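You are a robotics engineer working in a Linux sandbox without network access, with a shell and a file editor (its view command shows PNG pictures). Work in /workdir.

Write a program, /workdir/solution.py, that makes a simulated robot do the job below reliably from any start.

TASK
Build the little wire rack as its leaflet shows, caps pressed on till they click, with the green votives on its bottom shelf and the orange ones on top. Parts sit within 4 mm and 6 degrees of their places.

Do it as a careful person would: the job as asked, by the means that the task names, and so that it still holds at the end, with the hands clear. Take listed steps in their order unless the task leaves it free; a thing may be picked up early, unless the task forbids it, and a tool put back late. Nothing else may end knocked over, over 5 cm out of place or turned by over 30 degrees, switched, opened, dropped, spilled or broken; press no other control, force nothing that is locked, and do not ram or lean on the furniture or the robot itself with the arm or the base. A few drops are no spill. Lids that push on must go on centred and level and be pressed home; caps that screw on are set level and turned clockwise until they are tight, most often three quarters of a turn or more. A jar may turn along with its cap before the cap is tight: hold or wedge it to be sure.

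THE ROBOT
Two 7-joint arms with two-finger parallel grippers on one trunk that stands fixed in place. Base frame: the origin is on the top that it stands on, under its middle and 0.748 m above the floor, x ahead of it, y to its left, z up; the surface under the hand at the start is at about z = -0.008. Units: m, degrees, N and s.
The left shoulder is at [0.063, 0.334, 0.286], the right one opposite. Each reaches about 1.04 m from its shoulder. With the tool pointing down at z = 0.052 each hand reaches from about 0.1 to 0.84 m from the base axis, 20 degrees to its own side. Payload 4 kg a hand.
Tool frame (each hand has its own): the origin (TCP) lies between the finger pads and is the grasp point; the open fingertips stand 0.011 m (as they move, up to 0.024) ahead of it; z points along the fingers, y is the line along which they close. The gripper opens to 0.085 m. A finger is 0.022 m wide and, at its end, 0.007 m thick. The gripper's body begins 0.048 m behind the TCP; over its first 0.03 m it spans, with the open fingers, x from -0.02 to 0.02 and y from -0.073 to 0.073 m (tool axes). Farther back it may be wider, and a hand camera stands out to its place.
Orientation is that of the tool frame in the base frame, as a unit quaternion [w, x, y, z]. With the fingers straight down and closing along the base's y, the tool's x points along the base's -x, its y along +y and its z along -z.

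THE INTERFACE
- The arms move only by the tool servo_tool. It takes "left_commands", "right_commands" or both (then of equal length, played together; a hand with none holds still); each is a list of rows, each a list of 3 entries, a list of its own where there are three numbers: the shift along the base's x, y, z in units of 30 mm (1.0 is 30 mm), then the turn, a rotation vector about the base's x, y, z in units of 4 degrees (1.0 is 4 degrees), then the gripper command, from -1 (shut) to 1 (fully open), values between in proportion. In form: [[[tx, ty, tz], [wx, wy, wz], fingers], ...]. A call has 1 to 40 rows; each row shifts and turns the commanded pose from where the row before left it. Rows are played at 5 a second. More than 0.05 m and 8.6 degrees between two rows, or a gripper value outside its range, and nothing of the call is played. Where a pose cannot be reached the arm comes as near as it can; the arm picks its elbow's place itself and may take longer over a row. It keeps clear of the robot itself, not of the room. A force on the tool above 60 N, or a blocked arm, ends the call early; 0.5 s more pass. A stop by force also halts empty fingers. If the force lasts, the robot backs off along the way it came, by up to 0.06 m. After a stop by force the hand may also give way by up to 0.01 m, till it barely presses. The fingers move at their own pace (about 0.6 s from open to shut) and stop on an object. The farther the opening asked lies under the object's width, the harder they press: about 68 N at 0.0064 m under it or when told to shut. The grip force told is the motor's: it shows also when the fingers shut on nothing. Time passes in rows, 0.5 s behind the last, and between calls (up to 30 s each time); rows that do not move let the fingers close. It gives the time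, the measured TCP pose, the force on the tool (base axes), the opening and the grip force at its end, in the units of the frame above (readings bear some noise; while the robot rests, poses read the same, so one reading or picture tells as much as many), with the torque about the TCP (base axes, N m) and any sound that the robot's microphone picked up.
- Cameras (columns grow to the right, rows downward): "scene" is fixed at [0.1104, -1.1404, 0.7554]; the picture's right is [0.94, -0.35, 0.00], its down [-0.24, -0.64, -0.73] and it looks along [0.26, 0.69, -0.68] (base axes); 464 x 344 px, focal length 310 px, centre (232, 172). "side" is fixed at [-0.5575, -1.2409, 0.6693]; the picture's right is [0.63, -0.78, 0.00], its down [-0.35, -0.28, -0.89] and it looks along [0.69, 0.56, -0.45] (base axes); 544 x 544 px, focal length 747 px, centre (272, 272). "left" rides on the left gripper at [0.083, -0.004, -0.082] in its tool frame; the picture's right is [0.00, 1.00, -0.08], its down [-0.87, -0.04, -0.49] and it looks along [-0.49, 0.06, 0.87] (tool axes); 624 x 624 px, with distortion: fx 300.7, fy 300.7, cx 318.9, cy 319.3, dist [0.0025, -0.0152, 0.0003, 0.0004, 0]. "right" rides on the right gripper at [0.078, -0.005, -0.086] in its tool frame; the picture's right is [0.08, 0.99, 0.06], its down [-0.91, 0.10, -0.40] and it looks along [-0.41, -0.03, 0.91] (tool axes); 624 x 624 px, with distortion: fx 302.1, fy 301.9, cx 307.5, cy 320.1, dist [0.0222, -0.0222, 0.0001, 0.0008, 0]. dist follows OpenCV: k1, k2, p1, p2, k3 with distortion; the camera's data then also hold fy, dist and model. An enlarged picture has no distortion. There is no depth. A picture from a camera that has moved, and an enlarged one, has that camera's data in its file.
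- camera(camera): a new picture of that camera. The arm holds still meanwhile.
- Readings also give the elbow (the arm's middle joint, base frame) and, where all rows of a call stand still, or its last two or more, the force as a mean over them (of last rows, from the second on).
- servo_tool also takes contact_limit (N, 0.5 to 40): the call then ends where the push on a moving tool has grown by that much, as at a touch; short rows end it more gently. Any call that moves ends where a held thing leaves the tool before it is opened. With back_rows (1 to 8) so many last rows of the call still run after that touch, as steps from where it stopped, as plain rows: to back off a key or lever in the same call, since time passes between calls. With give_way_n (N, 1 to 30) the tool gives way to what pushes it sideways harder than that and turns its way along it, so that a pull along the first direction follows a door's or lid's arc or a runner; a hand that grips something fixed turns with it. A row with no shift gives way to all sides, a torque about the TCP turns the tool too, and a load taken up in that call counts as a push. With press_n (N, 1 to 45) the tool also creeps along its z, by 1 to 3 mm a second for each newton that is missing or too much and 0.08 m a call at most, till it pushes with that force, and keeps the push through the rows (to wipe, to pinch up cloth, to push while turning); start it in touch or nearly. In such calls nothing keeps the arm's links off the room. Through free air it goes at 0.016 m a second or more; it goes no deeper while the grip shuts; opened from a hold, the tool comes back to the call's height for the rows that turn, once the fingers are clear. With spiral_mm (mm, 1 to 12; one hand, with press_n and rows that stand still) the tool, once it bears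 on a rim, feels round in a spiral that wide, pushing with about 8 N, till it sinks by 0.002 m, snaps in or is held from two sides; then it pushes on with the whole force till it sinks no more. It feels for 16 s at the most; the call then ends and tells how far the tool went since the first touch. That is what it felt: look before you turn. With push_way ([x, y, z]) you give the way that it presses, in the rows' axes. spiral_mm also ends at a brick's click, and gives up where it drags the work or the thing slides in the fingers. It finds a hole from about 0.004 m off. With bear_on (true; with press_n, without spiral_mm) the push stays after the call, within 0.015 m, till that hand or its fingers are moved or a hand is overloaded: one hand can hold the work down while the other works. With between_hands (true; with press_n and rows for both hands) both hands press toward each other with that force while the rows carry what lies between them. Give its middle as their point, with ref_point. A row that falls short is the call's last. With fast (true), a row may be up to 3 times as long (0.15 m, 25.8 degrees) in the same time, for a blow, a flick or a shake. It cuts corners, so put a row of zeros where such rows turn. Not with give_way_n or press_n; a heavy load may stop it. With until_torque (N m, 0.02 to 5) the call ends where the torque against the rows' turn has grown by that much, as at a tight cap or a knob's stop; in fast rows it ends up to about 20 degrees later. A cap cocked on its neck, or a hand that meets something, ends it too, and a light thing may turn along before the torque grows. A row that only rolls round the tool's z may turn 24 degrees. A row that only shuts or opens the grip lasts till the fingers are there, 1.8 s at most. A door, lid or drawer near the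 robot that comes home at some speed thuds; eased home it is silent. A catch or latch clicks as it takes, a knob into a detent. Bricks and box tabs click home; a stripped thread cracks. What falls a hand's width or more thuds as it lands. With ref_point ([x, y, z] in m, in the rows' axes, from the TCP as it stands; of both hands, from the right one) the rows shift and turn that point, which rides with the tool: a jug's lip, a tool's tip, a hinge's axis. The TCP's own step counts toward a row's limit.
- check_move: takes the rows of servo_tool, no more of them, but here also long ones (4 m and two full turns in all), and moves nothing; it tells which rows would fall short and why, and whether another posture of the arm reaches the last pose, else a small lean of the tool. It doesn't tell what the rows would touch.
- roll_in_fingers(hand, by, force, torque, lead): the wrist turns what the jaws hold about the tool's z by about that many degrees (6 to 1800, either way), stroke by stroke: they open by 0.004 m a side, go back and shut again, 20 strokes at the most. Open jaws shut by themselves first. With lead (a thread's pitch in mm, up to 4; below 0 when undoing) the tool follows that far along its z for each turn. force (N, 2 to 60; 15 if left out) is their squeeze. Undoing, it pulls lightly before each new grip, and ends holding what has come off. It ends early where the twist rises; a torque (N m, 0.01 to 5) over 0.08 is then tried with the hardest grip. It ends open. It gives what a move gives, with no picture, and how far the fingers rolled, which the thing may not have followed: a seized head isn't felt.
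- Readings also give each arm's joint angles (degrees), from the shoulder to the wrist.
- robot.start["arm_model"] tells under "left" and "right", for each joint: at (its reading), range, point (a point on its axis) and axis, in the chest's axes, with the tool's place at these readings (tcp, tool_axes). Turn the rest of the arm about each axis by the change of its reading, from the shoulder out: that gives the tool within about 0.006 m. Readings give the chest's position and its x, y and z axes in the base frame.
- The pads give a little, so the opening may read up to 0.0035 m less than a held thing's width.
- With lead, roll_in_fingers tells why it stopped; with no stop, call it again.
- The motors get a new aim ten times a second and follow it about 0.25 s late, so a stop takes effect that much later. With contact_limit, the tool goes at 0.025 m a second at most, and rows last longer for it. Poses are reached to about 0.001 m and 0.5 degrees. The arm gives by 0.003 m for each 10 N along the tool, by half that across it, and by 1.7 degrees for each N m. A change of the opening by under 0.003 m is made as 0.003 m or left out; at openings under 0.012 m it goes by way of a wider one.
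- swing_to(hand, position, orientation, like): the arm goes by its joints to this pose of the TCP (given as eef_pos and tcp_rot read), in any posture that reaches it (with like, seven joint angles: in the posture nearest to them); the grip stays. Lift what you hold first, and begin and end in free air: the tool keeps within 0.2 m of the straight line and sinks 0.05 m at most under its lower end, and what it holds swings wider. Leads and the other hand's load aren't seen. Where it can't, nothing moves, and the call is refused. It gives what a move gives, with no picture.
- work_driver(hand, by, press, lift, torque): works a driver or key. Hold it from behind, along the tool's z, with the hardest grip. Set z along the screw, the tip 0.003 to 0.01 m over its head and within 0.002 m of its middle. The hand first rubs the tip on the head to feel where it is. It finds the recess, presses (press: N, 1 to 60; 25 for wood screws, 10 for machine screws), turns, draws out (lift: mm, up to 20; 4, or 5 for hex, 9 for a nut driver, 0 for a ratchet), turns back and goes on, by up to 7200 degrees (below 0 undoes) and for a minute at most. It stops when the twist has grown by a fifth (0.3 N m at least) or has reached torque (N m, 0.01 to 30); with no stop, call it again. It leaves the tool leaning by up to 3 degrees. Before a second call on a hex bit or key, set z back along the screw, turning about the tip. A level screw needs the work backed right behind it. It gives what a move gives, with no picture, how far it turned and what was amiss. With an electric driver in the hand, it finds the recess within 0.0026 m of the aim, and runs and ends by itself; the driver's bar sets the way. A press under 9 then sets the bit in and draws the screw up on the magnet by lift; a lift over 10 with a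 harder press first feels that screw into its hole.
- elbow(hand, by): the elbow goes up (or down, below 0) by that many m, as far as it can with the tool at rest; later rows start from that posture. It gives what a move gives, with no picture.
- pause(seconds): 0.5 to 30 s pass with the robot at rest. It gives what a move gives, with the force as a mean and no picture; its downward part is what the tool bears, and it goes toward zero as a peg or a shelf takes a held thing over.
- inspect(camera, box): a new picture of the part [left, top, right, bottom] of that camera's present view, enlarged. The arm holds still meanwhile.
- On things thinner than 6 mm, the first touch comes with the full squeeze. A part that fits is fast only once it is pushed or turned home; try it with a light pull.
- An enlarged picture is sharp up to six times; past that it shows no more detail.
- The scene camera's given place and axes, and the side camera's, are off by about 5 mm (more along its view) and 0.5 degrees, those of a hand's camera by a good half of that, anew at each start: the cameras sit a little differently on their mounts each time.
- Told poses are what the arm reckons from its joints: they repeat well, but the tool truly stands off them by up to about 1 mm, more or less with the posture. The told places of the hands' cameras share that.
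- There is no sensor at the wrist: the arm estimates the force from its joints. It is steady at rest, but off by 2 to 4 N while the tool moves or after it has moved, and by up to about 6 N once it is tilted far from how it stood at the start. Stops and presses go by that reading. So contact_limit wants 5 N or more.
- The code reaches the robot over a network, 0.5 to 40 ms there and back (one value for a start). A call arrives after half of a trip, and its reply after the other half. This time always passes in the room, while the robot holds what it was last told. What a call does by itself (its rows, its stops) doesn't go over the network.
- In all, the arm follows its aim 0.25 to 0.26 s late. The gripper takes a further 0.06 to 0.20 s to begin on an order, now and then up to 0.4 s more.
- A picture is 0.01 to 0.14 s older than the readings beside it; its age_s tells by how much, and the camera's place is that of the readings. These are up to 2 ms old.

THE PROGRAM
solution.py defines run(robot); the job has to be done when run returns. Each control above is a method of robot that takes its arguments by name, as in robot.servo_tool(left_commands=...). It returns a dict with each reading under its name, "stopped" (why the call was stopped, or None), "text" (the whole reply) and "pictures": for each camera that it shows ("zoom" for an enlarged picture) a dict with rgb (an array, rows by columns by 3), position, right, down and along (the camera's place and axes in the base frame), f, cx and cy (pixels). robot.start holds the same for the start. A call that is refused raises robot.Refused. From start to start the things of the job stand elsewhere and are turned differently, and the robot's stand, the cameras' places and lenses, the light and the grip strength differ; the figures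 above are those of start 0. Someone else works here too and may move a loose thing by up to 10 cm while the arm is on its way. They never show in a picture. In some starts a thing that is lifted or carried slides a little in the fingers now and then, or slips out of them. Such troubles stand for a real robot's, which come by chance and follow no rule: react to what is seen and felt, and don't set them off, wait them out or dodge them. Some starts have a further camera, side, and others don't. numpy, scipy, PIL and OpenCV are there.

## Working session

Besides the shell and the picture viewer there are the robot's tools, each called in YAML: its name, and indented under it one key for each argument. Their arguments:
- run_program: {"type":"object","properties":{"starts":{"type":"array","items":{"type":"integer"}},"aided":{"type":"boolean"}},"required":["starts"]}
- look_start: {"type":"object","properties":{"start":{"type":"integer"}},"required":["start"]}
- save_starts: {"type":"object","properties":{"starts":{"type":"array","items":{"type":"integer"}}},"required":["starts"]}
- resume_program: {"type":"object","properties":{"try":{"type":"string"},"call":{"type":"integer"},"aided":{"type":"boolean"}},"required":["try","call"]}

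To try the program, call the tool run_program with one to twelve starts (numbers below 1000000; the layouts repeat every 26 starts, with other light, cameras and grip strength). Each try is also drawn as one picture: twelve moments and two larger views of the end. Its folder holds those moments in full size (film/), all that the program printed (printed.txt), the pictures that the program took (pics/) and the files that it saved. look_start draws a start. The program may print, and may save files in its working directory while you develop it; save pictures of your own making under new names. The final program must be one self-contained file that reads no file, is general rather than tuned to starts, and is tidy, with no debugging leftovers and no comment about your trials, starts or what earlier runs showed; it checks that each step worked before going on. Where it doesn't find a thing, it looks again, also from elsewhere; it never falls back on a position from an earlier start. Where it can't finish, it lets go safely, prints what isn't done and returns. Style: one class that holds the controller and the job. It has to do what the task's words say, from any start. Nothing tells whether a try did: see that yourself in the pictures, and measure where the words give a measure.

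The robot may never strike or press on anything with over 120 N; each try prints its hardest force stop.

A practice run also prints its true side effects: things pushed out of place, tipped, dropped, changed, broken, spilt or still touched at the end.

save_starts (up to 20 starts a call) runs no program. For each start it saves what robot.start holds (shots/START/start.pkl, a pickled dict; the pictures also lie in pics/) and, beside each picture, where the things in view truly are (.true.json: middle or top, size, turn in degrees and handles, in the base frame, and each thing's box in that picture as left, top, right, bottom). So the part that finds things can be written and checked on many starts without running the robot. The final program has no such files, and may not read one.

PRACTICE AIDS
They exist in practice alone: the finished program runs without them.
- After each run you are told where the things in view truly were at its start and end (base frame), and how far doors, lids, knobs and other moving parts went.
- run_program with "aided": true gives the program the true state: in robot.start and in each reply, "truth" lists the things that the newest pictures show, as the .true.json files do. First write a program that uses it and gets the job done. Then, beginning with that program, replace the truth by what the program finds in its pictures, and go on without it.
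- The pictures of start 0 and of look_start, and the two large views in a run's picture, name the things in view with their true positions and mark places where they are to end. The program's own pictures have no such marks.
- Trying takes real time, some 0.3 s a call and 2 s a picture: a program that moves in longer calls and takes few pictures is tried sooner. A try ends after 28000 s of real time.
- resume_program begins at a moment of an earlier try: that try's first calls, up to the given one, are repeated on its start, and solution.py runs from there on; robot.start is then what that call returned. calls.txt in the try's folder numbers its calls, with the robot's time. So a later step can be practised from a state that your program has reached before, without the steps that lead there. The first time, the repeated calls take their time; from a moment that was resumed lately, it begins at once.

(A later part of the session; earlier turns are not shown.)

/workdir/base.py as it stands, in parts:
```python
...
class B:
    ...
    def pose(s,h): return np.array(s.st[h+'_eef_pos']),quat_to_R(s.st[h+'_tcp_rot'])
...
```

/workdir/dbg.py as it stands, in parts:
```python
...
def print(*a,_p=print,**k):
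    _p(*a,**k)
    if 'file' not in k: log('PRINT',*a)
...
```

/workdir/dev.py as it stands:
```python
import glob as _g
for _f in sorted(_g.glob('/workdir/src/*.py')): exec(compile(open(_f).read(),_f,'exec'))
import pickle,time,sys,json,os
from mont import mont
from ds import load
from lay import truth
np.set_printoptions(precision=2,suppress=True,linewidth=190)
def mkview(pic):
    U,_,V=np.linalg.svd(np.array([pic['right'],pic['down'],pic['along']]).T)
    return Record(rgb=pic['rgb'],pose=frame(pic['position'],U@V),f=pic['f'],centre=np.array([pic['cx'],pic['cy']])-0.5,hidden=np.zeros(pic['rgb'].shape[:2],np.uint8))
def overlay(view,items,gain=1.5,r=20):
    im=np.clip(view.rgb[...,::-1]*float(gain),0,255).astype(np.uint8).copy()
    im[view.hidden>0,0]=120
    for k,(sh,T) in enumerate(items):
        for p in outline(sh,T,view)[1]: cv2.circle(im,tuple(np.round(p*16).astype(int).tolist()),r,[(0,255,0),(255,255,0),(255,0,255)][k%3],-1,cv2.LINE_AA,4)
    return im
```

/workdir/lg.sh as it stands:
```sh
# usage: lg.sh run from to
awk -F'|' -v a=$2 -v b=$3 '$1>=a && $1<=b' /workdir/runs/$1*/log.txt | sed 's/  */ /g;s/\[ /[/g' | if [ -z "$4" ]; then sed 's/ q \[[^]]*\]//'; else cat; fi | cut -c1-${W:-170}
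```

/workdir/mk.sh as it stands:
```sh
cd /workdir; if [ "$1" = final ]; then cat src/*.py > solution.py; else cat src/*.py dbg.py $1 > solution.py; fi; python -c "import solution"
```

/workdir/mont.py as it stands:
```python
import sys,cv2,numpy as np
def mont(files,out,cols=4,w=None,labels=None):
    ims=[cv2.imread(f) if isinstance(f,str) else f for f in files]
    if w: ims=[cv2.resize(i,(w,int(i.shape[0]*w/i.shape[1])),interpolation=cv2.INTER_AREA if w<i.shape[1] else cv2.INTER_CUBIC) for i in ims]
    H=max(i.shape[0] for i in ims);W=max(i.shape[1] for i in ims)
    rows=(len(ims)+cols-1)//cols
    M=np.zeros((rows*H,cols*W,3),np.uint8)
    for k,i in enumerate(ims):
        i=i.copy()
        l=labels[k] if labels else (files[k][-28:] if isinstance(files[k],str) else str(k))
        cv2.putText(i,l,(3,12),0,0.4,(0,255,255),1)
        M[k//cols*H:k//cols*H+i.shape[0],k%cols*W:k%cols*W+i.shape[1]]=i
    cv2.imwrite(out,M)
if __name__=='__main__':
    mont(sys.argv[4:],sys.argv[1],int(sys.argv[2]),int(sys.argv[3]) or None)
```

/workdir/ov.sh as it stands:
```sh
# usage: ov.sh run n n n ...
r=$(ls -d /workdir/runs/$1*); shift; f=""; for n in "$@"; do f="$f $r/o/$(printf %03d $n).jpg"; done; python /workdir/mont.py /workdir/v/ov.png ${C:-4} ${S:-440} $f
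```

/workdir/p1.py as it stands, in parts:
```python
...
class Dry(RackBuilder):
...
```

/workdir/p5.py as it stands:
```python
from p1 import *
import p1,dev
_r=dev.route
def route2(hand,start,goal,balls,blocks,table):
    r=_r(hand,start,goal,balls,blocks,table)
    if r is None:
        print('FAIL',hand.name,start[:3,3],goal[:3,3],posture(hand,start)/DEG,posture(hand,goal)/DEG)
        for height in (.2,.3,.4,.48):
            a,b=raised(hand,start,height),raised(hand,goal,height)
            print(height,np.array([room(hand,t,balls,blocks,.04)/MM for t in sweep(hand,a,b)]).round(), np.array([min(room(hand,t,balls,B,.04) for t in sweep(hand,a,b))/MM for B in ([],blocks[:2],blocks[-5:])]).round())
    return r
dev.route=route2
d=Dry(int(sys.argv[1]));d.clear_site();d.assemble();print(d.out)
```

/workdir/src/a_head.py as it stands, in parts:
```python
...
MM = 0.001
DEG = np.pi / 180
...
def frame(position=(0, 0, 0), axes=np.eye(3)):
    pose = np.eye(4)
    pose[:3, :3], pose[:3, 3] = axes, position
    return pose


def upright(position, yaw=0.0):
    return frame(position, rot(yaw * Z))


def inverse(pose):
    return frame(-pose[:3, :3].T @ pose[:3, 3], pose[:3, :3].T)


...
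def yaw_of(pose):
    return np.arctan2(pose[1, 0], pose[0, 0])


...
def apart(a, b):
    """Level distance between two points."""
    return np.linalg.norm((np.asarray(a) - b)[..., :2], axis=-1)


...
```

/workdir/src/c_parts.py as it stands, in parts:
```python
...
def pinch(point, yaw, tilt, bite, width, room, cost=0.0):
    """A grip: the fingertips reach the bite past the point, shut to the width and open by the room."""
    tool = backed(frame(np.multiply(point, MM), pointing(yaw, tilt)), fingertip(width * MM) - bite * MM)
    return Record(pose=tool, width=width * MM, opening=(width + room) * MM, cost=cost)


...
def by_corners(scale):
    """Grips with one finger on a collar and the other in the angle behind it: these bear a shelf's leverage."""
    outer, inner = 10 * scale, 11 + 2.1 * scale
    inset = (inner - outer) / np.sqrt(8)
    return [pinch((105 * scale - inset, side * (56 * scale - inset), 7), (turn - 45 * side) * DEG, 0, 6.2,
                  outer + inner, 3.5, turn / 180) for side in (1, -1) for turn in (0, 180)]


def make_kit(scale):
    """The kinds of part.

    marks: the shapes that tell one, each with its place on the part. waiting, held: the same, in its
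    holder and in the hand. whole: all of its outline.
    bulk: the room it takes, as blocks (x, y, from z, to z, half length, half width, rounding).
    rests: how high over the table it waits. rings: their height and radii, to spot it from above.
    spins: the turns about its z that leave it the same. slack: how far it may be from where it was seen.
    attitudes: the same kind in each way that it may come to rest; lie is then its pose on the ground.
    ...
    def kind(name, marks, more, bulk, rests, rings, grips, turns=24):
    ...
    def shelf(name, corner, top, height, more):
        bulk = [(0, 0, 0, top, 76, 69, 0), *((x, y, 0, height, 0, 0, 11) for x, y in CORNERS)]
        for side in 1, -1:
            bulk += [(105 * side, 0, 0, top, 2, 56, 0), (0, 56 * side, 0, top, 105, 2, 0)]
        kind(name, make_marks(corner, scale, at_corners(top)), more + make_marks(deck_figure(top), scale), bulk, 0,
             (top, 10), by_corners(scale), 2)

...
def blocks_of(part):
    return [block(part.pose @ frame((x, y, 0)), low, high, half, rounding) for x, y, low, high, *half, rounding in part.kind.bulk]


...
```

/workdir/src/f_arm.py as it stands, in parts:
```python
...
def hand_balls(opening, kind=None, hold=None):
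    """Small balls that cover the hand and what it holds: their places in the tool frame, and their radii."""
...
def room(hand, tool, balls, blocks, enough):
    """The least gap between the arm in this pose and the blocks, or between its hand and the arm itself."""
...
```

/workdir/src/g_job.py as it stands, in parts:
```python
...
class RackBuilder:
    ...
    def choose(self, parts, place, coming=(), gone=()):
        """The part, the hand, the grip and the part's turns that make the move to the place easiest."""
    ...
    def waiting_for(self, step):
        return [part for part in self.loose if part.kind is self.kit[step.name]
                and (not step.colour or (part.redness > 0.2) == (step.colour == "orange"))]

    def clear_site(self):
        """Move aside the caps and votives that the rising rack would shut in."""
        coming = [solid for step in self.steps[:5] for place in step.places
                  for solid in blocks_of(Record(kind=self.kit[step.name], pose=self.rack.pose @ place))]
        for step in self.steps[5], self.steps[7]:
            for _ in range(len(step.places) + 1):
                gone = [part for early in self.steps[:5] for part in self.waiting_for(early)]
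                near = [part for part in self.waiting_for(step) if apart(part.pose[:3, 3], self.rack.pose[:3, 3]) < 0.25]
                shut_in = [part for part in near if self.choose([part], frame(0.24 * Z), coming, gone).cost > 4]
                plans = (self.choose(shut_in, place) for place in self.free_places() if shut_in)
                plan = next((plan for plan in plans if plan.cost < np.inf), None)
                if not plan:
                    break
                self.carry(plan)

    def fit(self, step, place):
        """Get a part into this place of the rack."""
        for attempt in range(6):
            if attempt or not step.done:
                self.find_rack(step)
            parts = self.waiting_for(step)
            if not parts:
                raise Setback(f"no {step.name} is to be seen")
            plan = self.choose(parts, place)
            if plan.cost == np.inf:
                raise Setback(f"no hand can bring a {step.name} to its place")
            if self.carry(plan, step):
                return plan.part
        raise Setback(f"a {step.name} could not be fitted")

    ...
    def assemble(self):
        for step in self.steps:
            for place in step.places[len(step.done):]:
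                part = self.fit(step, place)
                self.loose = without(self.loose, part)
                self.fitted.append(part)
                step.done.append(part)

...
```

```bash
cd /workdir && python - <<'E'
p='src/g_job.py';s=open(p).read()
s=s.replace('''    def clear_site(self):
        """Move aside the caps and votives that the rising rack would shut in."""
        coming = [solid for step in self.steps[:5] for place in step.places
                  for solid in blocks_of(Record(kind=self.kit[step.name], pose=self.rack.pose @ place))]
        for step in self.steps[5], self.steps[7]:
            for _ in range(len(step.places) + 1):
                gone = [part for early in self.steps[:5] for part in self.waiting_for(early)]
                near = [part for part in self.waiting_for(step) if apart(part.pose[:3, 3], self.rack.pose[:3, 3]) < 0.25]
                shut_in = [part for part in near if self.choose([part], frame(0.24 * Z), coming, gone).cost > 4]
''','''    def cost_later(self, part, place, steps):
        """How hard it will be to bring the part to the place once these steps are done."""
        coming = [solid for step in steps for place in step.places
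                  for solid in blocks_of(Record(kind=self.kit[step.name], pose=self.rack.pose @ place))]
        return min(self.choose([part], place, coming, [part for step in steps for part in self.waiting_for(step)]).cost, 100)

    def clear_site(self):
        """Move aside the caps and votives that the rising rack would shut in."""
        for step in self.steps[5], self.steps[7]:
            for _ in range(len(step.places) + 1):
                near = [part for part in self.waiting_for(step) if apart(part.pose[:3, 3], self.rack.pose[:3, 3]) < 0.25]
                shut_in = [part for part in near if self.cost_later(part, frame(0.24 * Z), self.steps[:5]) > 4]
''')
s=s.replace('''            plan = self.choose(parts, place)
            if plan.cost == np.inf:''','''            if step is self.steps[2]:
                plan = min((self.choose([part], place) for part in parts),
                           key=lambda plan: plan.cost - self.cost_later(plan.part, self.steps[4].places[0], self.steps[:4]))
            else:
                plan = self.choose(parts, place)
            if plan.cost == np.inf:''')
open(p,'w').write(s)
p='src/c_parts.py';s=open(p).read()
s=s.replace('''def make_kit(scale):''','''def by_ends(scale):
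    """Grips on the end of a shelf whose corners are out of reach."""
    return [pinch((105 * scale, aside * scale, 7), yaw * DEG, tilt, (6.2 - 11 * abs(np.sin(tilt))) / np.cos(tilt), 3 * scale, 13,
                  8 + 3 * abs(tilt) + abs(aside) / 20)
            for aside, yaw, tilt in itertools.product((0, 28, -28), (90, -90), (0, 20 * DEG, -20 * DEG))]


def make_kit(scale):''')
s=s.replace("(top, 10), by_corners(scale), 2)","(top, 10), by_corners(scale) + by_ends(scale), 2)")
open(p,'w').write(s)
E
(python p1.py 0 1 2 3 4 5 6 7 8 9 10 11 12 > /tmp/a.txt & python p1.py 13 14 15 16 17 18 19 20 21 22 23 24 25 > /tmp/b.txt; wait); cat /tmp/a.txt /tmp/b.txt
```

```text
0 17s cap>:27/15/20 she:0/20/4/c0 she:0/20/4/c0
1 15s sheL:0/20/4/c0 she:0/20/4/c0
2 15s she:0/20/4/c0 she:0/20/4/c0
3 15s she:0/20/5/c0 she:0/15/5/c0
4 15s she:0/20/4/c0 she:0/20/4/c1
5 18s sheL:0/20/4/c0 she:0/20/4/c0
6 19s sheL:0/20/5/c0 sheL:0/20/5/c0
7 13s she:0/20/4/c0 she:0/20/4/c0
8 14s she:0/20/4/c0 she:0/20/4/c0
9 20s sheL:0/20/4/c0 sheL:0/20/4/c0
10 23s sheL:0/20/4/c0 she:0/14/4/c0
11 17s she:0/20/4/c0 she:0/20/4/c1
12 16s she:0/20/4/c0 she:0/20/4/c0
13 18s sheL:0/12/20/c8 sheL:0/20/4/c0
14 14s she:0/20/4/c0 she:0/20/4/c0
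15 16s she:0/20/4/c0 she:0/20/4/c0
16 24s cap>L:9/15/20 cap>:27/20/20 she:0/20/4/c0 she:0/20/4/c0
17 20s sheL:0/17/11/c9 sheL:0/20/4/c0
18 17s she:0/20/4/c0 she:0/20/4/c0
19 18s sheL:0/20/4/c0 she:0/20/4/c0
20 18s sheL:0/15/4/c1 sheL:0/20/4/c0
21 15s she:0/20/4/c0 she:0/20/4/c0
22 15s she:0/20/4/c0 she:0/20/4/c0
23 13s she:0/20/4/c0 she:0/20/4/c0
24 18s she:0/18/4/c0 she:0/20/4/c1
25 14s she:0/20/4/c0 she:0/20/4/c0
```

```bash
cd /workdir && python p5.py 13 | cut -c1-250 | head -30; cat > p4.py <<'E'
from p1 import *
for n in map(int,sys.argv[1:]):
    d=Dry(n);S=d.steps;d.steps=S[:2]+[Record(places=[],done=[])];d.assemble();d.steps=S
    for p in d.loose:
        if p.kind.name=='shelf' and p.pose[1,3]<-.2:
            h=d.hands[1]
            for g in p.kind.grips[2:4]:
                e,l=hand_balls(g.opening),hand_balls(g.width,p.kind,inverse(g.pose));T=p.pose@upright((0,0,0),np.pi)@g.pose
                print(T[:3,3],yaw_of(T)/DEG,[(q.kind.name,round(room(h,T,e,blocks_of(q),.03)/MM)) for q in d.fitted])
E
python p4.py 13 17
```

```text
['votL:0/20/19', 'sheL:0/12/20/c8', 'shoL:0/17/20', 'shoL:9/20/15', 'shoL:0/20/20', 'shoL:0/20/20', 'sheL:0/20/4/c0', 'capL:0/13/8', 'votL:0/20/20']
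[ 0.26 -0.2   0.02] 130.74831637675365 [('footed shelf', 19), ('long post', 30), ('long post', 16), ('long post', -7), ('long post', 30), ('votive', 30), ('votive', 23)]
[ 0.26 -0.2   0.02] -49.251683623246336 [('footed shelf', 19), ('long post', 30), ('long post', 30), ('long post', -1), ('long post', 30), ('votive', 30), ('votive', 30)]
[ 0.25 -0.24  0.02] 132.01177006570254 [('footed shelf', 14), ('long post', -6), ('long post', 30), ('long post', 30), ('long post', -6), ('votive', 30), ('votive', 30)]
[ 0.25 -0.24  0.02] -47.988229934297486 [('footed shelf', 14), ('long post', -6), ('long post', 30), ('long post', 30), ('long post', 30), ('votive', 30), ('votive', 30)]
```

```bash
cd /workdir && sh mk.sh && cat cfg.txt
```

```text
{}
```

run_program:
  starts: [26,33]

```text
start 26: the program ran to its end; ended at 1661 s after 1173 calls; force stops 0; side effects: none; picture: runs/018_start26/film.png
truly, at the start (base frame, m): footed wire shelf middle [0.325, -0.4, 0.01], turned -85.0 degrees; long post middle [0.447, -0.518, 0.069], turned 174.0 degrees; long post middle [0.493, -0.422, 0.069], turned -81.0 degrees; long post middle [0.454, -0.39, 0.069], turned 118.0 degrees; long post middle [0.516, -0.52, 0.069], turned -43.0 degrees; small wire shelf middle [0.275, -0.14, 0.0], turned -95.0 degrees; short post middle [0.492, -0.5, 0.055], turned 35.0 degrees; short post middle [0.495, -0.382, 0.055], turned 157.0 degrees; short post middle [0.462, -0.347, 0.055], turned 19.0 degrees; short post middle [0.458, -0.559, 0.055], turned -69.0 degrees; small wire shelf middle [0.121, -0.68, 0.0], turned -176.0 degrees; guard rail middle [0.542, -0.696, 0.019], turned 90.0 degrees; guard rail middle [0.501, -0.695, 0.019], turned 90.0 degrees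; green votive middle [0.492, -0.092, 0.018], turned -81.0 degrees; green votive middle [0.481, -0.231, 0.018], turned -120.0 degrees; orange votive middle [0.401, -0.202, 0.018], turned -160.0 degrees
truly, at the end (base frame, m): footed wire shelf middle [0.326, -0.399, 0.01], turned -86.0 degrees; long post middle [0.261, -0.296, 0.075], turned -150.0 degrees; long post middle [0.375, -0.287, 0.075], turned -62.0 degrees; long post middle [0.277, -0.511, 0.075], turned 93.0 degrees; long post middle [0.392, -0.502, 0.075], turned -56.0 degrees; small wire shelf middle [0.326, -0.399, 0.195], turned 94.0 degrees; short post middle [0.277, -0.511, 0.17], turned 3.0 degrees; short post middle [0.261, -0.296, 0.17], turned 179.0 degrees; short post middle [0.392, -0.502, 0.17], turned -5.0 degrees; short post middle [0.376, -0.287, 0.17], turned -35.0 degrees; small wire shelf middle [0.327, -0.399, 0.115], turned -86.0 degrees; guard rail middle [0.542, -0.696, 0.019], turned 90.0 degrees; guard rail middle [0.501, -0.695, 0.019], turned 90.0 degrees; green votive middle [0.329, -0.435, 0.039], turned -136.0 degrees; green votive middle [0.322, -0.362, 0.039], turned -145.0 degrees; orange votive middle [0.401, -0.202, 0.018], turned -160.0 degrees
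Setback: a cap would not go into its place; looking again.
Setback: a cap would not go into its place; looking again.
Setback: a cap would not go into its place; looking again.
Setback: a cap would not go into its place; looking again.
Setback: a cap would not go into its place; looking again.
Setback: a cap would not go into its place; looking again.
Stopped: a cap could not be fitted. Not fitted: 3 x cap, 2 x rail, 2 x orange votive.

start 33: the program ran to its end; ended at 1845 s after 1349 calls; force stops 0; side effects: none; picture: runs/018_start33/film.png
truly, at the start (base frame, m): footed wire shelf middle [0.351, -0.315, 0.018], turned -88.0 degrees; long post middle [0.514, -0.476, 0.076], turned -172.0 degrees; long post middle [0.503, -0.241, 0.076], turned -23.0 degrees; long post middle [0.46, -0.414, 0.076], turned -163.0 degrees; long post middle [0.515, -0.439, 0.076], turned 89.0 degrees; small wire shelf middle [0.27, -0.023, 0.007], turned -88.0 degrees; short post middle [0.473, -0.454, 0.062], turned 30.0 degrees; short post middle [0.529, -0.209, 0.062], turned 62.0 degrees; short post middle [0.474, -0.211, 0.062], turned 179.0 degrees; short post middle [0.474, -0.249, 0.062], turned -11.0 degrees; small wire shelf middle [0.216, -0.582, 0.007], turned 28.0 degrees; guard rail middle [0.537, -0.587, 0.027], turned 102.0 degrees; guard rail middle [0.496, -0.595, 0.027], turned 102.0 degrees; green votive middle [0.418, -0.125, 0.025], turned -86.0 degrees; green votive middle [0.457, 0.072, 0.025], turned -56.0 degrees; orange votive middle [0.521, -0.139, 0.025], turned -96.0 degrees
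truly, at the end (base frame, m): footed wire shelf middle [0.353, -0.314, 0.018], turned -89.0 degrees; long post middle [0.293, -0.207, 0.083], turned -131.0 degrees; long post middle [0.298, -0.424, 0.083], turned -51.0 degrees; long post middle [0.414, -0.421, 0.083], turned -161.0 degrees; long post middle [0.409, -0.204, 0.083], turned 120.0 degrees; small wire shelf middle [0.354, -0.313, 0.203], turned -88.0 degrees; short post middle [0.299, -0.424, 0.177], turned 37.0 degrees; short post middle [0.414, -0.421, 0.177], turned 28.0 degrees; short post middle [0.409, -0.204, 0.177], turned -178.0 degrees; short post middle [0.293, -0.207, 0.177], turned 0.0 degrees; small wire shelf middle [0.354, -0.314, 0.122], turned 92.0 degrees; guard rail middle [0.289, -0.315, 0.222], turned 92.0 degrees; guard rail middle [0.419, -0.311, 0.222], turned 92.0 degrees; green votive middle [0.354, -0.275, 0.046], turned -114.0 degrees; green votive middle [0.356, -0.35, 0.046], turned -100.0 degrees; orange votive middle [0.354, -0.275, 0.236], turned -119.0 degrees
Setback: a shelf slipped out of the fingers; looking again.
Setback: a cap would not go into its place; looking again.
Setback: a cap would not go into its place; looking again.
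Setback: a cap would not go into its place; looking again.
Setback: a cap would not go into its place; looking again.
Setback: a votive would not go into its place; looking again.
Setback: a votive is not where it should be; looking again.
The rack is built and stocked.
```

```bash
cd /workdir && grep -v '    s' runs/018_start33/log.txt | sed 's/  */ /g;s/\[ /[/g' | cut -c1-150 | grep -v "^[0-9|]* \[(" | sed -n '1,400p' | awk 'NR>75' | head -150
```

```text
390|460 PLAN short post right [474.6 -208.9 14.3] cost 0.3 tilt 0 0 part 0 0 
394|465 M locate #74 [-0.7 -0.9 0.0 0.0 0.0 0.0] 63/0.0/1
402|476 M feel #75 [-0.7 0.2 -0.4 0.0 0.3 -0.0] 63 0.6s
403|476 M put #76 [-0.1 -0.3 0.0 0.0 0.0 0.0] 50/0.0/1
406|484 SEAT True [-0.3 -0.5 0.7]
409|488 M locate #77 [-0.2 0.3 0.0 0.0 0.0 0.0] 60/0.0/2
409|488 CARRY True
409|488 PLAN short post right [475.0 -247.1 14.2] cost 0.0 tilt 0 0 part 0 0 
413|494 M locate #78 [-0.2 -0.4 0.0 0.0 0.0 0.0] 68/0.0/2
421|506 M feel #79 [-1.0 -0.1 -0.5 -0.2 0.4 0.0] 71 0.6s
422|506 M put #80 [-0.1 -0.3 0.0 0.0 0.0 0.0] 47/0.0/0
425|514 SEAT True [0.5 0.0 0.8]
428|519 M locate #81 [-0.0 0.2 0.0 0.0 0.0 0.0] 70/0.0/2
428|519 CARRY True
428|519 PLAN short post right [474.5 -452.5 14.3] cost 0.6 tilt 9 9 part 0 0 
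432|524 M locate #82 [-0.6 -0.8 0.0 0.0 0.0 0.0] 67/0.0/1
441|538 M feel #83 [-0.6 -0.4 -0.4 -0.4 0.5 0.1] 71 0.6s
442|538 M put #84 [0.8 0.5 0.0 0.0 0.0 0.0] 72/0.0/2
445|546 SEAT True [0.1 -0.1 0.7]
448|550 M locate #85 [-0.5 0.3 0.0 0.0 0.0 0.0] 64/0.0/2
448|550 CARRY True
448|550 STEP shelf
455|554 M find_rack #86 [-0.8 -0.3 0.6 0.0 0.0 -0.0] 73/0.5/0 87/0.1/0 78/0.1/0 68/0.6/1
455|554 PLAN shelf right [271.6 -21.4 -0.8] cost 2.7 tilt 0 0 part 0 0 
462|560 M locate #90 [0.0 0.7 0.6 0.0 0.0 -0.0] 62/0.2/0 60/0.2/-0 68/0.2/-0 79/0.1/1
470|567 M locate #94 [-0.5 0.7 -0.7 0.0 0.0 -0.1] 75/0.3/1 72/0.4/-0 80/0.2/1 83/0.2/-1 77/0.2/0
480|581 M feel #99 [-1.3 -0.0 -0.4 0.5 0.5 -0.6] 39 0.8s
481|581 M put #102 [0.5 -0.4 -0.0 0.0 0.0 0.0] 74/0.0/0
484|592 SEAT True [-0.7 0.0 0.5]
493|600 M locate #103 [1.2 0.0 0.2 0.0 0.0 -0.1] 59/0.1/1 51/0.2/-1 48/0.1/-1 71/0.1/1
493|600 CARRY True
493|600 STEP cap
500|603 M find_rack #107 [-0.7 0.2 -0.2 0.0 0.0 0.0] 59/0.3/1 66/0.1/0 60/0.2/-2 39/0.6/-0
500|603 PLAN cap right [395.6 -653.4 -1.2] cost 1.4 tilt 0 0 part 0 0 
504|611 M locate #111 [-0.5 -0.7 0.1 0.0 0.0 0.0] 78/0.0/1
512|624 M feel #112 [-1.7 0.3 -0.4 0.7 3.9 -0.0] 68 0.3s
513|624 M put #113 [0.7 -0.1 0.0 0.0 0.0 0.0] 59/0.0/-0
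523|639 SEAT True [-0.3 0.0 2.1]
546|669 CARRY True
546|669 PLAN cap right [391.5 -697.6 -1.3] cost 1.4 tilt 0 0 part 0 0 
550|676 M locate #114 [-0.7 -0.5 0.1 0.0 0.0 0.0] 78/0.0/2
558|690 M feel #115 [-1.7 0.1 -0.4 0.1 3.9 -0.0] 73 0.3s
559|690 M put #116 [-0.1 -0.1 0.0 0.0 0.0 0.0] 44/0.0/2
569|705 SEAT True [0.2 0.9 1.8]
589|731 CARRY True
589|731 PLAN cap right [571.8 -695.1 -1.8] cost 1.4 tilt 0 0 part 0 0 
593|738 M locate #117 [-0.5 -0.7 0.1 0.0 0.0 0.0] 78/0.0/2
601|752 M feel #118 [5.3 -0.3 -4.1 -0.3 -6.9 -0.0] 85 0.3s
602|752 M put #119 [-0.3 0.1 0.0 0.0 0.0 0.0] 68/0.0/0
612|782 SEAT False [2.4 0.3 5.3]
617|787 M feel #120 [0.4 0.1 -0.2 0.1 -1.2 0.0] 86 0.3s
618|787 M put #121 [0.1 0.4 0.0 0.0 0.0 0.0] 46/0.0/0
629|819 SEAT False [1.8 2.8 5.6]
634|824 M feel #122 [0.5 -0.1 -0.1 -0.2 -1.5 -0.0] 88 0.4s
635|824 M put #123 [-0.6 -0.7 0.0 0.0 0.0 0.0] 44/0.0/1
646|856 SEAT False [1.1 2.0 5.5]
647|858 !! put a cap would not go into its place
647|858 PRINT Setback: a cap would not go into its place; looking again.
653|871 SEAT False [-0.1 0.4 5.4]
691|894 SURVEY 1.0302 -0.9 [('vo', 82), ('vo', 78), ('ca', 87), ('ra', 71), ('ra', 69), ('ca', 79)] MB 270 real 1481
691|894 CARRY False
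691|894 STEP cap
698|899 M find_rack #124 [0.4 0.7 0.2 0.0 0.0 -0.1] 58/1.5/-0 40/0.2/-1 65/0.3/1 83/0.1/1
698|899 PLAN cap right [572.0 -692.5 -0.9] cost 1.4 tilt 0 0 part 0 0 
702|907 M locate #128 [-1.0 -0.6 0.0 0.0 0.0 0.0] 78/0.0/1
710|921 M feel #129 [5.2 -0.2 -3.4 -0.2 -6.9 -0.0] 85 0.3s
711|921 M put #130 [-1.5 -0.8 0.0 0.0 0.0 0.0] 42/0.0/-1
722|952 SEAT False [3.1 -1.3 5.4]
727|958 M feel #131 [0.5 -0.0 -0.2 -0.1 -1.7 -0.0] 84 0.3s
728|958 M put #132 [1.6 0.9 0.0 0.0 0.0 0.0] 54/0.0/-2
739|990 SEAT False [0.4 2.1 5.4]
744|994 M feel #133 [0.5 0.0 -0.1 0.1 -1.6 -0.0] 81 0.3s
745|994 M put #134 [-1.5 -0.5 0.0 0.0 0.0 0.0] 51/0.0/-0
757|1027 SEAT False [0.5 2.2 5.4]
758|1029 !! put a cap would not go into its place
758|1029 PRINT Setback: a cap would not go into its place; looking again.
764|1042 SEAT False [-0.2 0.0 4.5]
802|1067 SURVEY 1.0302 -0.9 [('vo', 82), ('vo', 78), ('ca', 87), ('ra', 71), ('ra', 69), ('ca', 72)] MB 270 real 1987
802|1067 CARRY False
802|1067 STEP cap
809|1071 M find_rack #135 [1.3 0.7 0.6 0.0 0.0 -0.1] 70/0.2/1 59/0.3/-1 74/0.6/0 85/0.2/0
809|1071 PLAN cap right [571.3 -689.0 -1.0] cost 1.6 tilt 0 0 part 0 0 
813|1079 M locate #139 [-1.0 -0.8 0.1 0.0 0.0 0.0] 79/0.0/1
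821|1093 M feel #140 [4.7 -0.1 -3.3 -0.1 -6.9 -0.0] 79 0.3s
822|1093 M put #141 [-0.5 -0.3 -0.0 0.0 0.0 0.0] 47/0.0/-1
833|1125 SEAT False [3.3 -0.1 4.6]
838|1130 M feel #142 [0.7 -0.0 -0.2 -0.1 -2.1 -0.0] 87 0.3s
839|1130 M put #143 [0.6 0.9 0.0 0.0 0.0 0.0] 45/0.0/0
850|1161 SEAT False [-1.1 2.6 5.0]
855|1166 M feel #144 [0.3 -0.1 -0.1 -0.2 -1.1 -0.0] 86 0.3s
856|1166 M put #145 [-0.7 -0.7 0.0 0.0 0.0 0.0] 53/0.0/-1
867|1198 SEAT False [0.9 2.6 4.8]
868|1200 !! put a cap would not go into its place
868|1200 PRINT Setback: a cap would not go into its place; looking again.
874|1213 SEAT False [0.1 0.4 4.4]
912|1237 SURVEY 1.0302 -0.9 [('vo', 82), ('vo', 78), ('ca', 87), ('ra', 71), ('ra', 69), ('ca', 79)] MB 270 real 2473
912|1237 CARRY False
912|1237 STEP cap
919|1242 M find_rack #146 [0.3 0.6 0.3 0.0 0.0 -0.1] 70/0.1/1 61/0.3/-1 74/0.5/1 85/0.2/0
919|1242 PLAN cap right [499.6 -358.1 -1.0] cost 1.7 tilt 9 9 part 0 0 
923|1249 M locate #150 [-0.8 -0.8 0.1 0.0 0.0 0.0] 81/0.0/1
931|1262 M feel #151 [-1.9 0.1 -0.3 0.1 4.5 -0.0] 63 0.3s
932|1262 M put #152 [-0.3 -0.4 0.0 0.0 0.0 0.0] 44/0.0/-2
935|1270 SEAT True [0.8 0.4 1.1]
949|1290 CARRY True
949|1290 PLAN cap right [570.6 -686.5 -1.0] cost 2.1 tilt 0 0 part 0 0 
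953|1297 M locate #153 [-0.6 -0.4 0.1 0.0 0.0 0.0] 79/0.0/2
961|1311 M feel #154 [5.1 -0.4 -3.2 -0.4 -6.7 -0.0] 82 0.3s
962|1311 M put #155 [1.2 0.3 0.0 0.0 0.0 0.0] 73/0.0/-2
973|1343 SEAT False [-3.2 -0.3 3.9]
978|1348 M feel #156 [0.6 0.0 -0.2 -0.0 -1.9 0.0] 81 0.3s
979|1348 M put #157 [0.3 -0.3 0.0 0.0 0.0 0.0] 58/0.0/-1
990|1379 SEAT False [0.5 1.9 4.2]
995|1384 M feel #158 [0.6 -0.1 -0.2 -0.2 -2.1 -0.0] 82 0.3s
996|1384 M put #159 [-0.2 0.9 0.0 0.0 0.0 0.0] 51/0.0/-2
1007|1416 SEAT False [2.5 -0.8 4.5]
1008|1418 !! put a cap would not go into its place
1008|1418 PRINT Setback: a cap would not go into its place; looking again.
1014|1431 SEAT False [-0.2 0.0 4.4]
1052|1455 SURVEY 1.0302 -0.9 [('vo', 82), ('vo', 78), ('ra', 71), ('ra', 69), ('ca', 81)] MB 270 real 3092
1052|1455 CARRY False
1052|1455 STEP cap
1059|1460 M find_rack #160 [-0.9 -0.5 -0.7 0.0 0.0 0.3] 40/0.6/-1 73/0.4/-0 84/0.3/0 91/0.3/0
1059|1460 PLAN cap right [571.6 -686.0 -0.8] cost 2.1 tilt 0 0 part 0 0 
1063|1467 M locate #164 [-1.0 -0.9 0.1 0.0 0.0 0.0] 79/0.0/1
1071|1481 M feel #165 [3.2 0.1 -2.3 0.3 -4.2 0.0] 74 0.3s
1072|1481 M put #166 [0.7 0.4 0.0 0.0 0.0 0.0] 67/0.0/-1
1084|1515 SEAT True [0.3 1.8 3.5]
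1105|1542 CARRY True
1105|1542 STEP rail
1112|1546 M find_rack #167 [-0.9 -0.1 -0.0 0.0 0.0 0.1] 72/0.1/0 90/0.1/1 91/0.0/-1 81/0.1/-1
1112|1546 PLAN rail right [497.7 -595.4 3.0] cost 0.5 tilt 0 0 part 0 0 
1116|1552 M locate #171 [-0.6 0.0 0.0 0.0 0.0 -0.2] 69/0.0/1
1120|1558 M locate #172 [0.1 -0.3 0.0 0.0 0.0 -0.1] 78/0.0/1
1128|1572 M put #173 [0.5 0.1 0.0 0.0 0.0 0.0] 68/0.0/0
1131|1579 SEAT True [-0.1 0.1 -1.8]
1137|1589 M locate #174 [-0.3 0.6 -0.0 0.0 0.0 -0.0] 51/0.0/-1
1137|1589 CARRY True
1137|1589 PLAN rail right [537.8 -586.7 2.9] cost 0.5 tilt 0 0 part 0 0 
1141|1594 M locate #175 [-0.1 -0.6 0.0 0.0 0.0 0.2] 61/0.0/1
1145|1601 M locate #176 [0.1 -0.1 0.0 0.0 0.0 0.2] 78/0.0/1
1153|1615 M put #177 [-0.1 -0.3 0.0 0.0 0.0 0.0] 63/0.0/-0
1156|1622 SEAT True [0.4 -0.6 -1.9]
1162|1632 M locate #178 [0.0 0.6 -0.0 0.0 0.0 0.1] 55/0.0/-1
1162|1632 CARRY True
1162|1632 STEP votive
1169|1636 M find_rack #179 [-0.0 0.6 0.3 0.0 0.0 -0.0] 73/0.3/1 83/0.3/0 89/0.2/0 85/0.2/0
1169|1636 PLAN votive right [402.6 14.4 -0.5] cost 0.2 tilt 0 0 part 0 0 
1173|1642 M locate #183 [-0.9 -0.6 -0.0 0.0 0.0 0.0] 55/0.0/-0
1181|1657 M feel #184 [-0.8 -0.1 -0.2 0.2 -0.3 -0.0] 55 0.6s
```

```bash
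cd /workdir; grep -v '    s' runs/018_start33/log.txt | sed 's/  */ /g;s/\[ /[/g' | cut -c1-150 | grep -v "^[0-9|]* \[(" | tail -32; grep -A400 'STEP cap' runs/018_start26/log.txt | grep -E 'feel|SEAT' | sed 's/  */ /g' | head -12;  C=4 S=460 sh ov.sh 018_start33 112 118 120 165 184 186 188 99
```

```text
1187|1667 PLAN votive right [522.1 -137.3 -0.5] cost 0.2 tilt 0 0 part 0 0 
1191|1673 M locate #186 [-0.7 -1.0 0.0 0.0 0.0 0.0] 64/0.0/0
1199|1687 M feel #187 NONE False 0.4s
1202|1692 SEAT False [2.8 0.3 13.2]
1207|1696 M feel #188 NONE False 0.3s
1210|1701 SEAT False [0.5 -0.4 13.5]
1215|1705 M feel #189 [3.6 -0.4 2.4 -0.3 -3.1 -0.0] 34 0.4s
1218|1710 SEAT False [1.2 0.0 11.4]
1219|1712 !! put a votive would not go into its place
1219|1712 PRINT Setback: a votive would not go into its place; looking again.
1225|1723 SEAT False [0.8 0.3 12.4]
1267|1756 SURVEY 1.0302 -0.9 [('vo', 81)] MB 270 real 3661
1267|1756 CARRY False
1267|1756 STEP votive
1279|1771 M find_rack #190 [-0.2 -0.1 0.1 0.0 0.0 -0.0] 73/0.3/1 82/0.3/0 89/0.3/-0 84/0.3/0 62/2.1/-0
1279|1771 PLAN votive right [525.4 -145.1 -0.5] cost 0.4 tilt 0 0 part 0 0 
1283|1778 M locate #195 NONE 5
1283|1778 !! locate a votive is not where it should be
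1283|1778 !! pick a votive is not where it should be
1283|1778 PRINT Setback: a votive is not where it should be; looking again.
1319|1798 SURVEY 1.0302 -0.9 [('vo', 75)] MB 270 real 3702
1319|1798 CARRY False
1319|1798 STEP votive
1327|1804 M find_rack #196 [0.1 -0.2 0.1 0.0 0.0 -0.0] 77/0.3/-1 83/0.3/1 88/0.3/0 83/0.3/0 63/2.2/-0
1327|1804 PLAN votive right [482.8 -107.9 -0.8] cost 0.2 tilt 0 0 part 0 0 
1331|1811 M locate #201 [-0.5 -1.2 0.0 0.0 0.0 0.0] 63/0.0/0
1339|1825 M feel #202 [-1.0 0.3 -0.3 -0.7 -0.6 0.0] 55 0.6s
1342|1832 SEAT True [0.5 0.3 -0.7]
1345|1836 M locate #203 [2.2 0.0 -0.0 0.0 0.0 0.0] 60/0.0/-1
1345|1836 CARRY True
1345|1836 PRINT The rack is built and stocked.
1349|1845 END real 3749 cpu 83 MB 270
467|631 M feel #99 [-1.5 0.1 1.4 0.2 3.7 -0.0] 75 0.3s
474|642 SEAT True [ 0.7 -0.1 1.5]
508|690 M feel #102 [ 4.5 0.1 -1.6 0.1 -6.5 0.0] 75 0.4s
521|722 SEAT False [0.9 3.1 4.5]
526|727 M feel #104 [ 1.0 -0.0 -0.4 -0.1 -3.0 -0.0] 77 0.4s
539|745 SEAT False [3.1 0.1 4.9]
544|750 M feel #106 [ 0.3 -0.0 -0.2 -0.2 -2.8 -0.1] 78 0.4s
557|781 SEAT False [3.2 0.2 4.4]
564|795 SEAT True [-0.7 -0.4 2.4]
622|841 M feel #113 [ 4.9 0.3 -3.7 0.6 -6.7 0.0] 81 0.4s
634|873 SEAT False [1.0 2.6 4.7]
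639|878 M feel #115 [ 0.4 -0.0 -0.2 -0.1 -1.5 -0.0] 84 0.4s
```

View /workdir/v/ov.png

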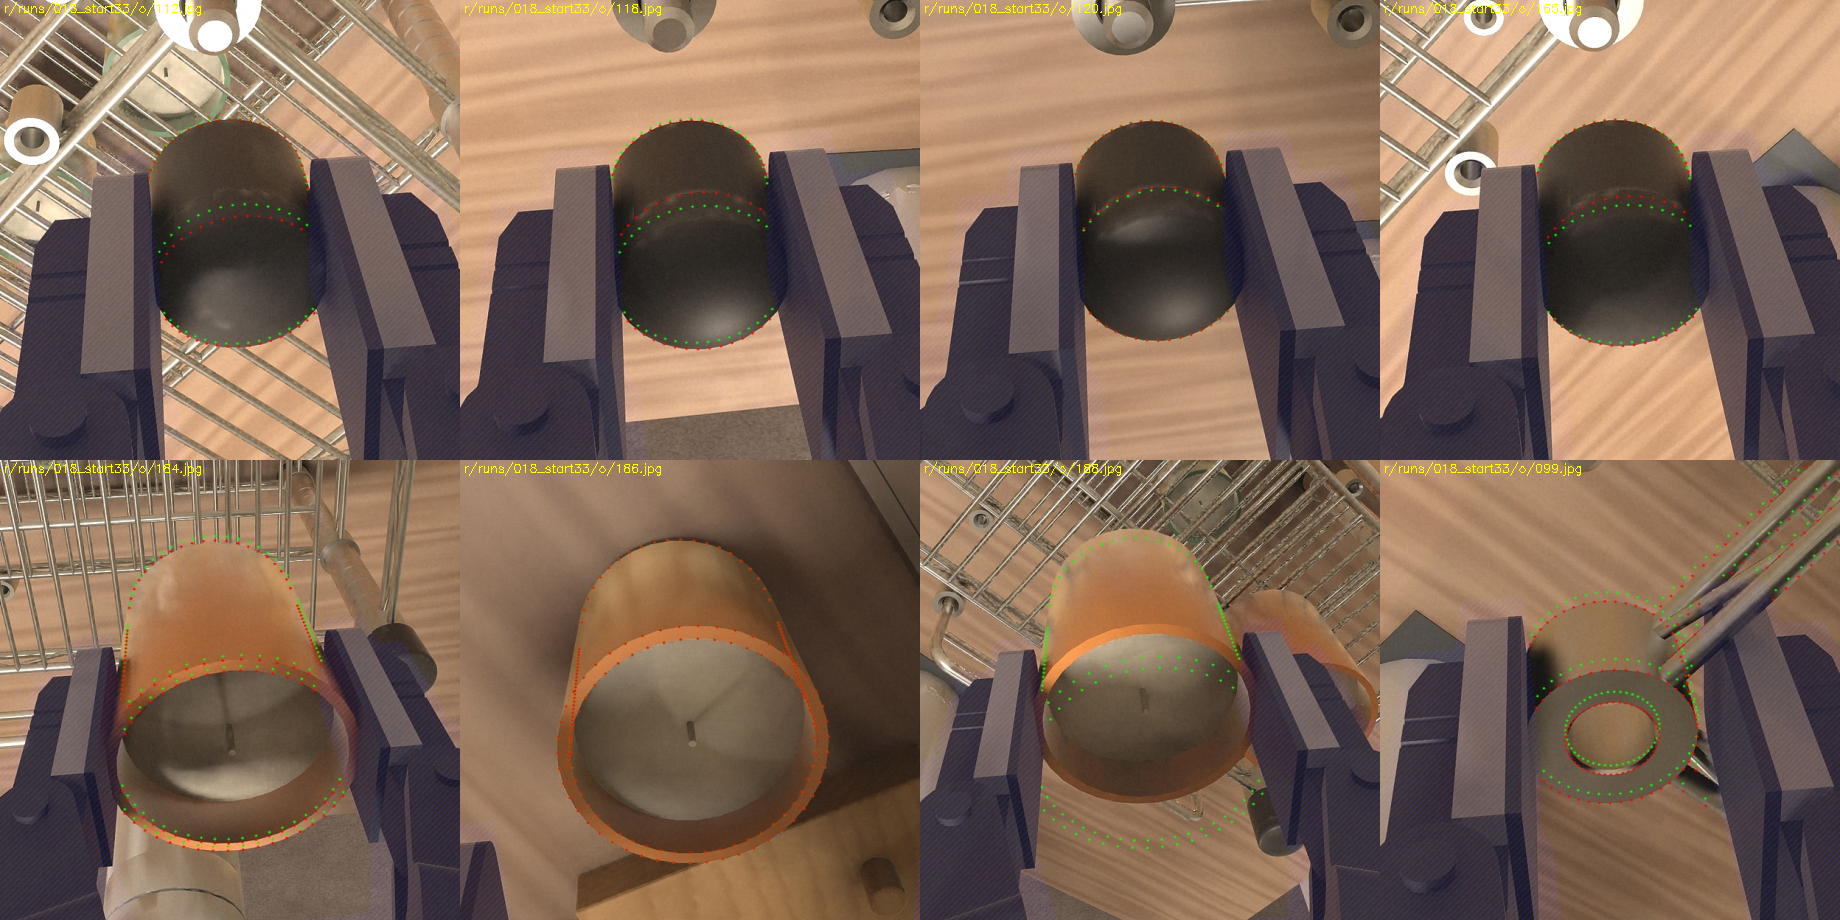

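```bash
cd /workdir && cat fl.py; python fl.py 013 | head -30; sh lg.sh 018_start33 1191 1203; grep -B14 'slipped' runs/018_start33/log.txt | sed 's/ q \[[^]]*\]//;s/  */ /g' | cut -c1-150 | head -16; grep -h -A3 "CAP_FIGURE =" src_v1/c_parts.py; grep -n -A22 "def feel" src_v1/g_job.py
```

```text
import sys,re,glob,numpy as np
for d in sys.argv[1:]:
  for f in sorted(glob.glob(f'runs/{d}*/log.txt')):
    k=0;out=[]
    for l in open(f):
        if ' PLAN ' in l: k+=1;name=l.split('PLAN ')[1][:2]
        m=re.search(r'M feel #(\d+) (\[[^\]]*\]|NONE)',l)
        if m:
            if m[2]=='NONE': out.append(f'{k}{name}#{m[1]}:NONE');continue
            v=np.array(m[2][1:-1].split(),float)
            if abs(v[:3]).max()>1.5 or abs(v[3:]).max()>1.3: out.append(f'{k}{name}#{m[1]}:'+','.join(f'{x:.1f}' for x in v))
    print(f[5:16],k,' '.join(o for o in out if 'ra#' not in o))
013_start26 17 8sh#47:0.4,-0.1,-4.0,-0.2,-2.0,0.1 13sh#86:0.4,-1.1,-5.2,-0.2,-2.7,0.0 15ca#103:0.6,-0.7,-1.9,-0.5,-0.3,-0.0
013_start27 20 7sh#45:-0.1,-0.0,-1.6,0.1,-0.8,0.0 12sh#90:0.2,0.3,-1.6,0.1,0.7,-0.1
013_start28 12 
013_start29 6 
013_start30 20 7sh#45:-0.2,0.1,-2.8,0.2,1.7,0.1 12sh#92:0.9,-0.2,-4.7,-0.2,-2.9,0.5
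013_start31 20 7sh#45:-0.5,-0.1,-3.7,-0.1,2.0,0.1 12sh#91:0.4,-0.3,-4.0,0.1,-2.1,0.1
013_start32 21 16ca#111:0.3,1.0,1.7,0.4,-0.5,-0.0
013_start36 0 
013_start39 10 6vo#29:-4.5,3.8,0.6,1.9,1.8,-0.0
013_start41 0 
013_start42 10 2ca#5:1.9,-0.9,2.9,0.1,0.0,-0.0
013_start44 6 
1191|1673 M locate #186 [-0.7 -1.0 0.0 0.0 0.0 0.0] 64/0.0/0
1192|1675 servo r [520.5 -138.6 87.6] F [0.7 0.0 -0.4] w 56.7 0.0 
1193|1678 servo r [521.5 -138.3 46.2] F [1.7 -0.3 0.7] w 56.7 0.0 
1194|1679 servo r [522.3 -139.0 46.8] F [0.7 0.6 -0.8] w 44.4 17.6 
1195|1682 servo r [522.0 -138.3 82.1] F [1.5 0.2 -1.5] w 44.1 17.6 
1196|1684 servo r [521.3 -139.0 304.8] F [0.7 -0.4 -2.5] w 44.1 17.8 
1197|1686 swing r [353.2 -276.3 322.7] F [0.7 0.7 -1.8] w 44.1 17.5 
1198|1687 servo r [354.1 -275.5 322.2] F [1.1 1.0 -0.9] w 44.1 17.7 
1199|1687 M feel #187 NONE False 0.4s
1200|1690 servo r [354.9 -275.8 277.8] F [-0.8 -0.8 13.4] w 44.1 17.2 
1201|1691 servo r [356.0 -275.5 271.1] F [-1.1 -0.5 34.4] w 43.7 16.4 
1202|1692 servo r [356.4 -275.5 270.9] F [1.3 0.3 0.4] w 44.4 17.0 * {'stopped': 'touch'}
1202|1692 SEAT False [2.8 0.3 13.2]
1203|1693 servo r [355.8 -275.7 272.8] F [1.4 0.3 -1.9] w 44.4 17.1 
261|316 M find_rack #31 [ 0.2 -0.1 -0.1 0.0 0.0 -0.0] 71/0.1/0 92/0.2/-0 86/0.2/0 62/0.2/-0
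261|316 PLAN shelf right [ 217.8 -580.2 -1.3] cost 2.9 tilt 0 0 part 0 0 
262|318 servo r [ 325.9 -325.1 265.2] F [ 0.8 0.4 -1.7] w 58.1 0.0 
263|321 swing r [ 194.3 -561.3 200.1] F [ 1.7 0.9 -1.4] w 58.1 0.1 
264|323 servo r [ 195.5 -560.5 160.1] F [ 1.0 0.6 -0.1] w 58.1 0.0 
268|323 M locate #35 [ 0.9 0.5 1.3 0.0 0.0 -0.1] 67/0.1/-0 84/0.1/1 79/0.1/1 64/0.1/-1
269|324 servo r [ 195.6 -560.8 200.3] F [ 1.0 1.0 -1.2] w 58.1 0.0 
270|329 swing r [ 338.8 -580.9 199.7] F [ 0.6 0.0 -0.3] w 58.1 0.1 
271|332 servo r [ 338.1 -580.1 84.8] F [ 1.4 -0.2 0.3] w 58.1 0.1 
277|332 M locate #39 [ 0.5 -0.1 -0.4 0.0 0.0 -0.0] 69/0.1/0 83/0.1/0 85/0.2/0 83/0.0/-0 79/0.1/0 92/0.0/-0
278|334 servo r [ 338.6 -581.8 65.3] F [ 1.4 0.6 -0.7] w 26.9 0.0 
279|337 servo r [ 338.8 -580.1 24.3] F [1.6 0.7 0.0] w 26.9 0.0 
280|338 servo r [ 338.8 -580.1 24.3] F [0.9 1.1 0.4] w 23.4 30.0 
281|340 servo r [ 338.7 -580.4 59.1] F [ 1.8 0.8 -0.8] w 0.0 23.9 * {'stopped': 'the held thing left the tool; the comman'}
281|340 !! pick a shelf slipped out of the fingers
281|340 PRINT Setback: a shelf slipped out of the fingers; looking again.
CAP_FIGURE = turned([(CAP - 2.5, 10.4), (0, 10.4)], [(0, CAP - 2.5, 10.4)])
VOTIVE_FIGURE = turned([(VOTIVE, 22), (VOTIVE, 19.9), (0, 20)], [(0, VOTIVE - 1, 20)])
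LEG_FIGURE = turned([(0.3, 2)], [(0.3, LEG, 2)])

339:    def feel(self, hand):
340-        """Measure how the part sits in the fingers."""
341-        kind = hand.load.kind
342-        slack = IN_HAND * (1, 1, 1, 5 if kind.name == "shelf" else 1, 1, len(kind.spins) == 2)
343-        held = self.measure(hand, kind.held, hand.tool @ hand.hold, 6 * MM, slack, inverse(hand.hold),
344-                            kind.whole if kind.name != "rail" else None)
345-        if held is not None:
346-            hand.hold = inverse(hand.tool) @ held
347-
348-    def put(self, hand, step, place):
349-        """Bring the held part to its place and seat it; tells whether it is home."""
350-        kind = hand.load.kind
351-        hover = 0.1 if kind.name == "shelf" else HOVER + 5 * MM
352-        self.travel(hand, backed(self.rack.pose @ place @ inverse(hand.hold), hover))
353-        footprint = blocks_of(Record(kind=kind, pose=place))
354-        seats = [mark for mark in step.marks if clearance(mark.offset[None], footprint) < MM]
355-        seats = sorted(seats, key=lambda mark: apart(apply(self.rack.pose, mark.offset), apply(hand.tool, 0.08 * X)))[:1]
356-        for _ in range(4):
357-            self.feel(hand)
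358-            rack = self.measure(hand, seats, self.rack.pose, 4 * MM, np.array([2 * MM, 2 * MM, 0, 0, 0, 0]))
359-            goal = (self.rack.pose if rack is None else rack) @ place
360-            tool = goal @ inverse(hand.hold)
361-            self.move(hand, shifted(tool, (step.depth + 0.012) * Z), step=0.008)
```

```bash
cd /workdir && ls runs/018_start33/ runs/018_start33/pics | head -20; ls runs/018_start33/pics | wc -l; sed -n 1195,1203p runs/018_start33/calls.txt | cut -c1-200; cat h1.py | head -30
```

```text
runs/018_start33/:
calls.txt
film
film.png
log.txt
o
pics
printed.txt
solution.py
st

runs/018_start33/pics:
000_left.json
000_left.png
000_right.json
000_right.png
000_scene.json
000_scene.png
000_side.json
000_side.png
902
1195 1681.6 s servo_tool
1196 1683.5 s servo_tool
1197 1685.6 s swing_to
1198 1686.8 s servo_tool
1199 1686.8 s inspect
1200 1689.6 s servo_tool
1201 1690.8 s servo_tool
1202 1692.0 s servo_tool
1203 1693.2 s servo_tool
from dev import *
import glob
cal=pickle.load(open('cal.pkl','rb'));ims=[]
def show(v):
    im=np.clip(v.rgb[...,::-1]*2.,0,255).astype(np.uint8).copy();cv2.drawContours(im,cv2.findContours(v.hidden,cv2.RETR_LIST,1)[0],-1,(0,255,0));ims.append(im)
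for s,h in [(3,'right'),(14,'left'),(18,'right')]:
    d=load(s,lambda d:d['tag'][0]=='wide' and d['hand']==h)[1];p=d['pic']
    show(make_view(p['rgb'],frame(),cal[s,h][1],p['f'],(p['cx']-.5,p['cy']-.5),.085))
for f,w in [('169',.018),('173',.003),('433',.004)]:
    j=json.load(open(f'runs/010_start0/pics/{f}_right.json'));im=cv2.imread(f'runs/010_start0/pics/{f}_right.png')[...,::-1]
    show(make_view(im,frame(),cal[0,'right'][1],j['f'],(j['cx']-.5,j['cy']-.5),w))
mont(ims,'v/a.png',3,520);print(fingertip(0),fingertip(.01),fingertip(.044),fingertip(.085))
```

```bash
cd /workdir && ls runs/018_start33/pics | grep -E "^(119|120|60)"; cat runs/018_start33/pics/1199_*.json | tr -d ' \n' | cut -c1-600
```

```text
1190_zoom.json
1190_zoom.png
1200_zoom.json
1200_zoom.png
1204_zoom.json
1204_zoom.png
1208_zoom.json
1208_zoom.png
605_zoom.json
605_zoom.png
606_zoom.json
606_zoom.pngcat: 'runs/018_start33/pics/1199_*.json': No such file or directory
```

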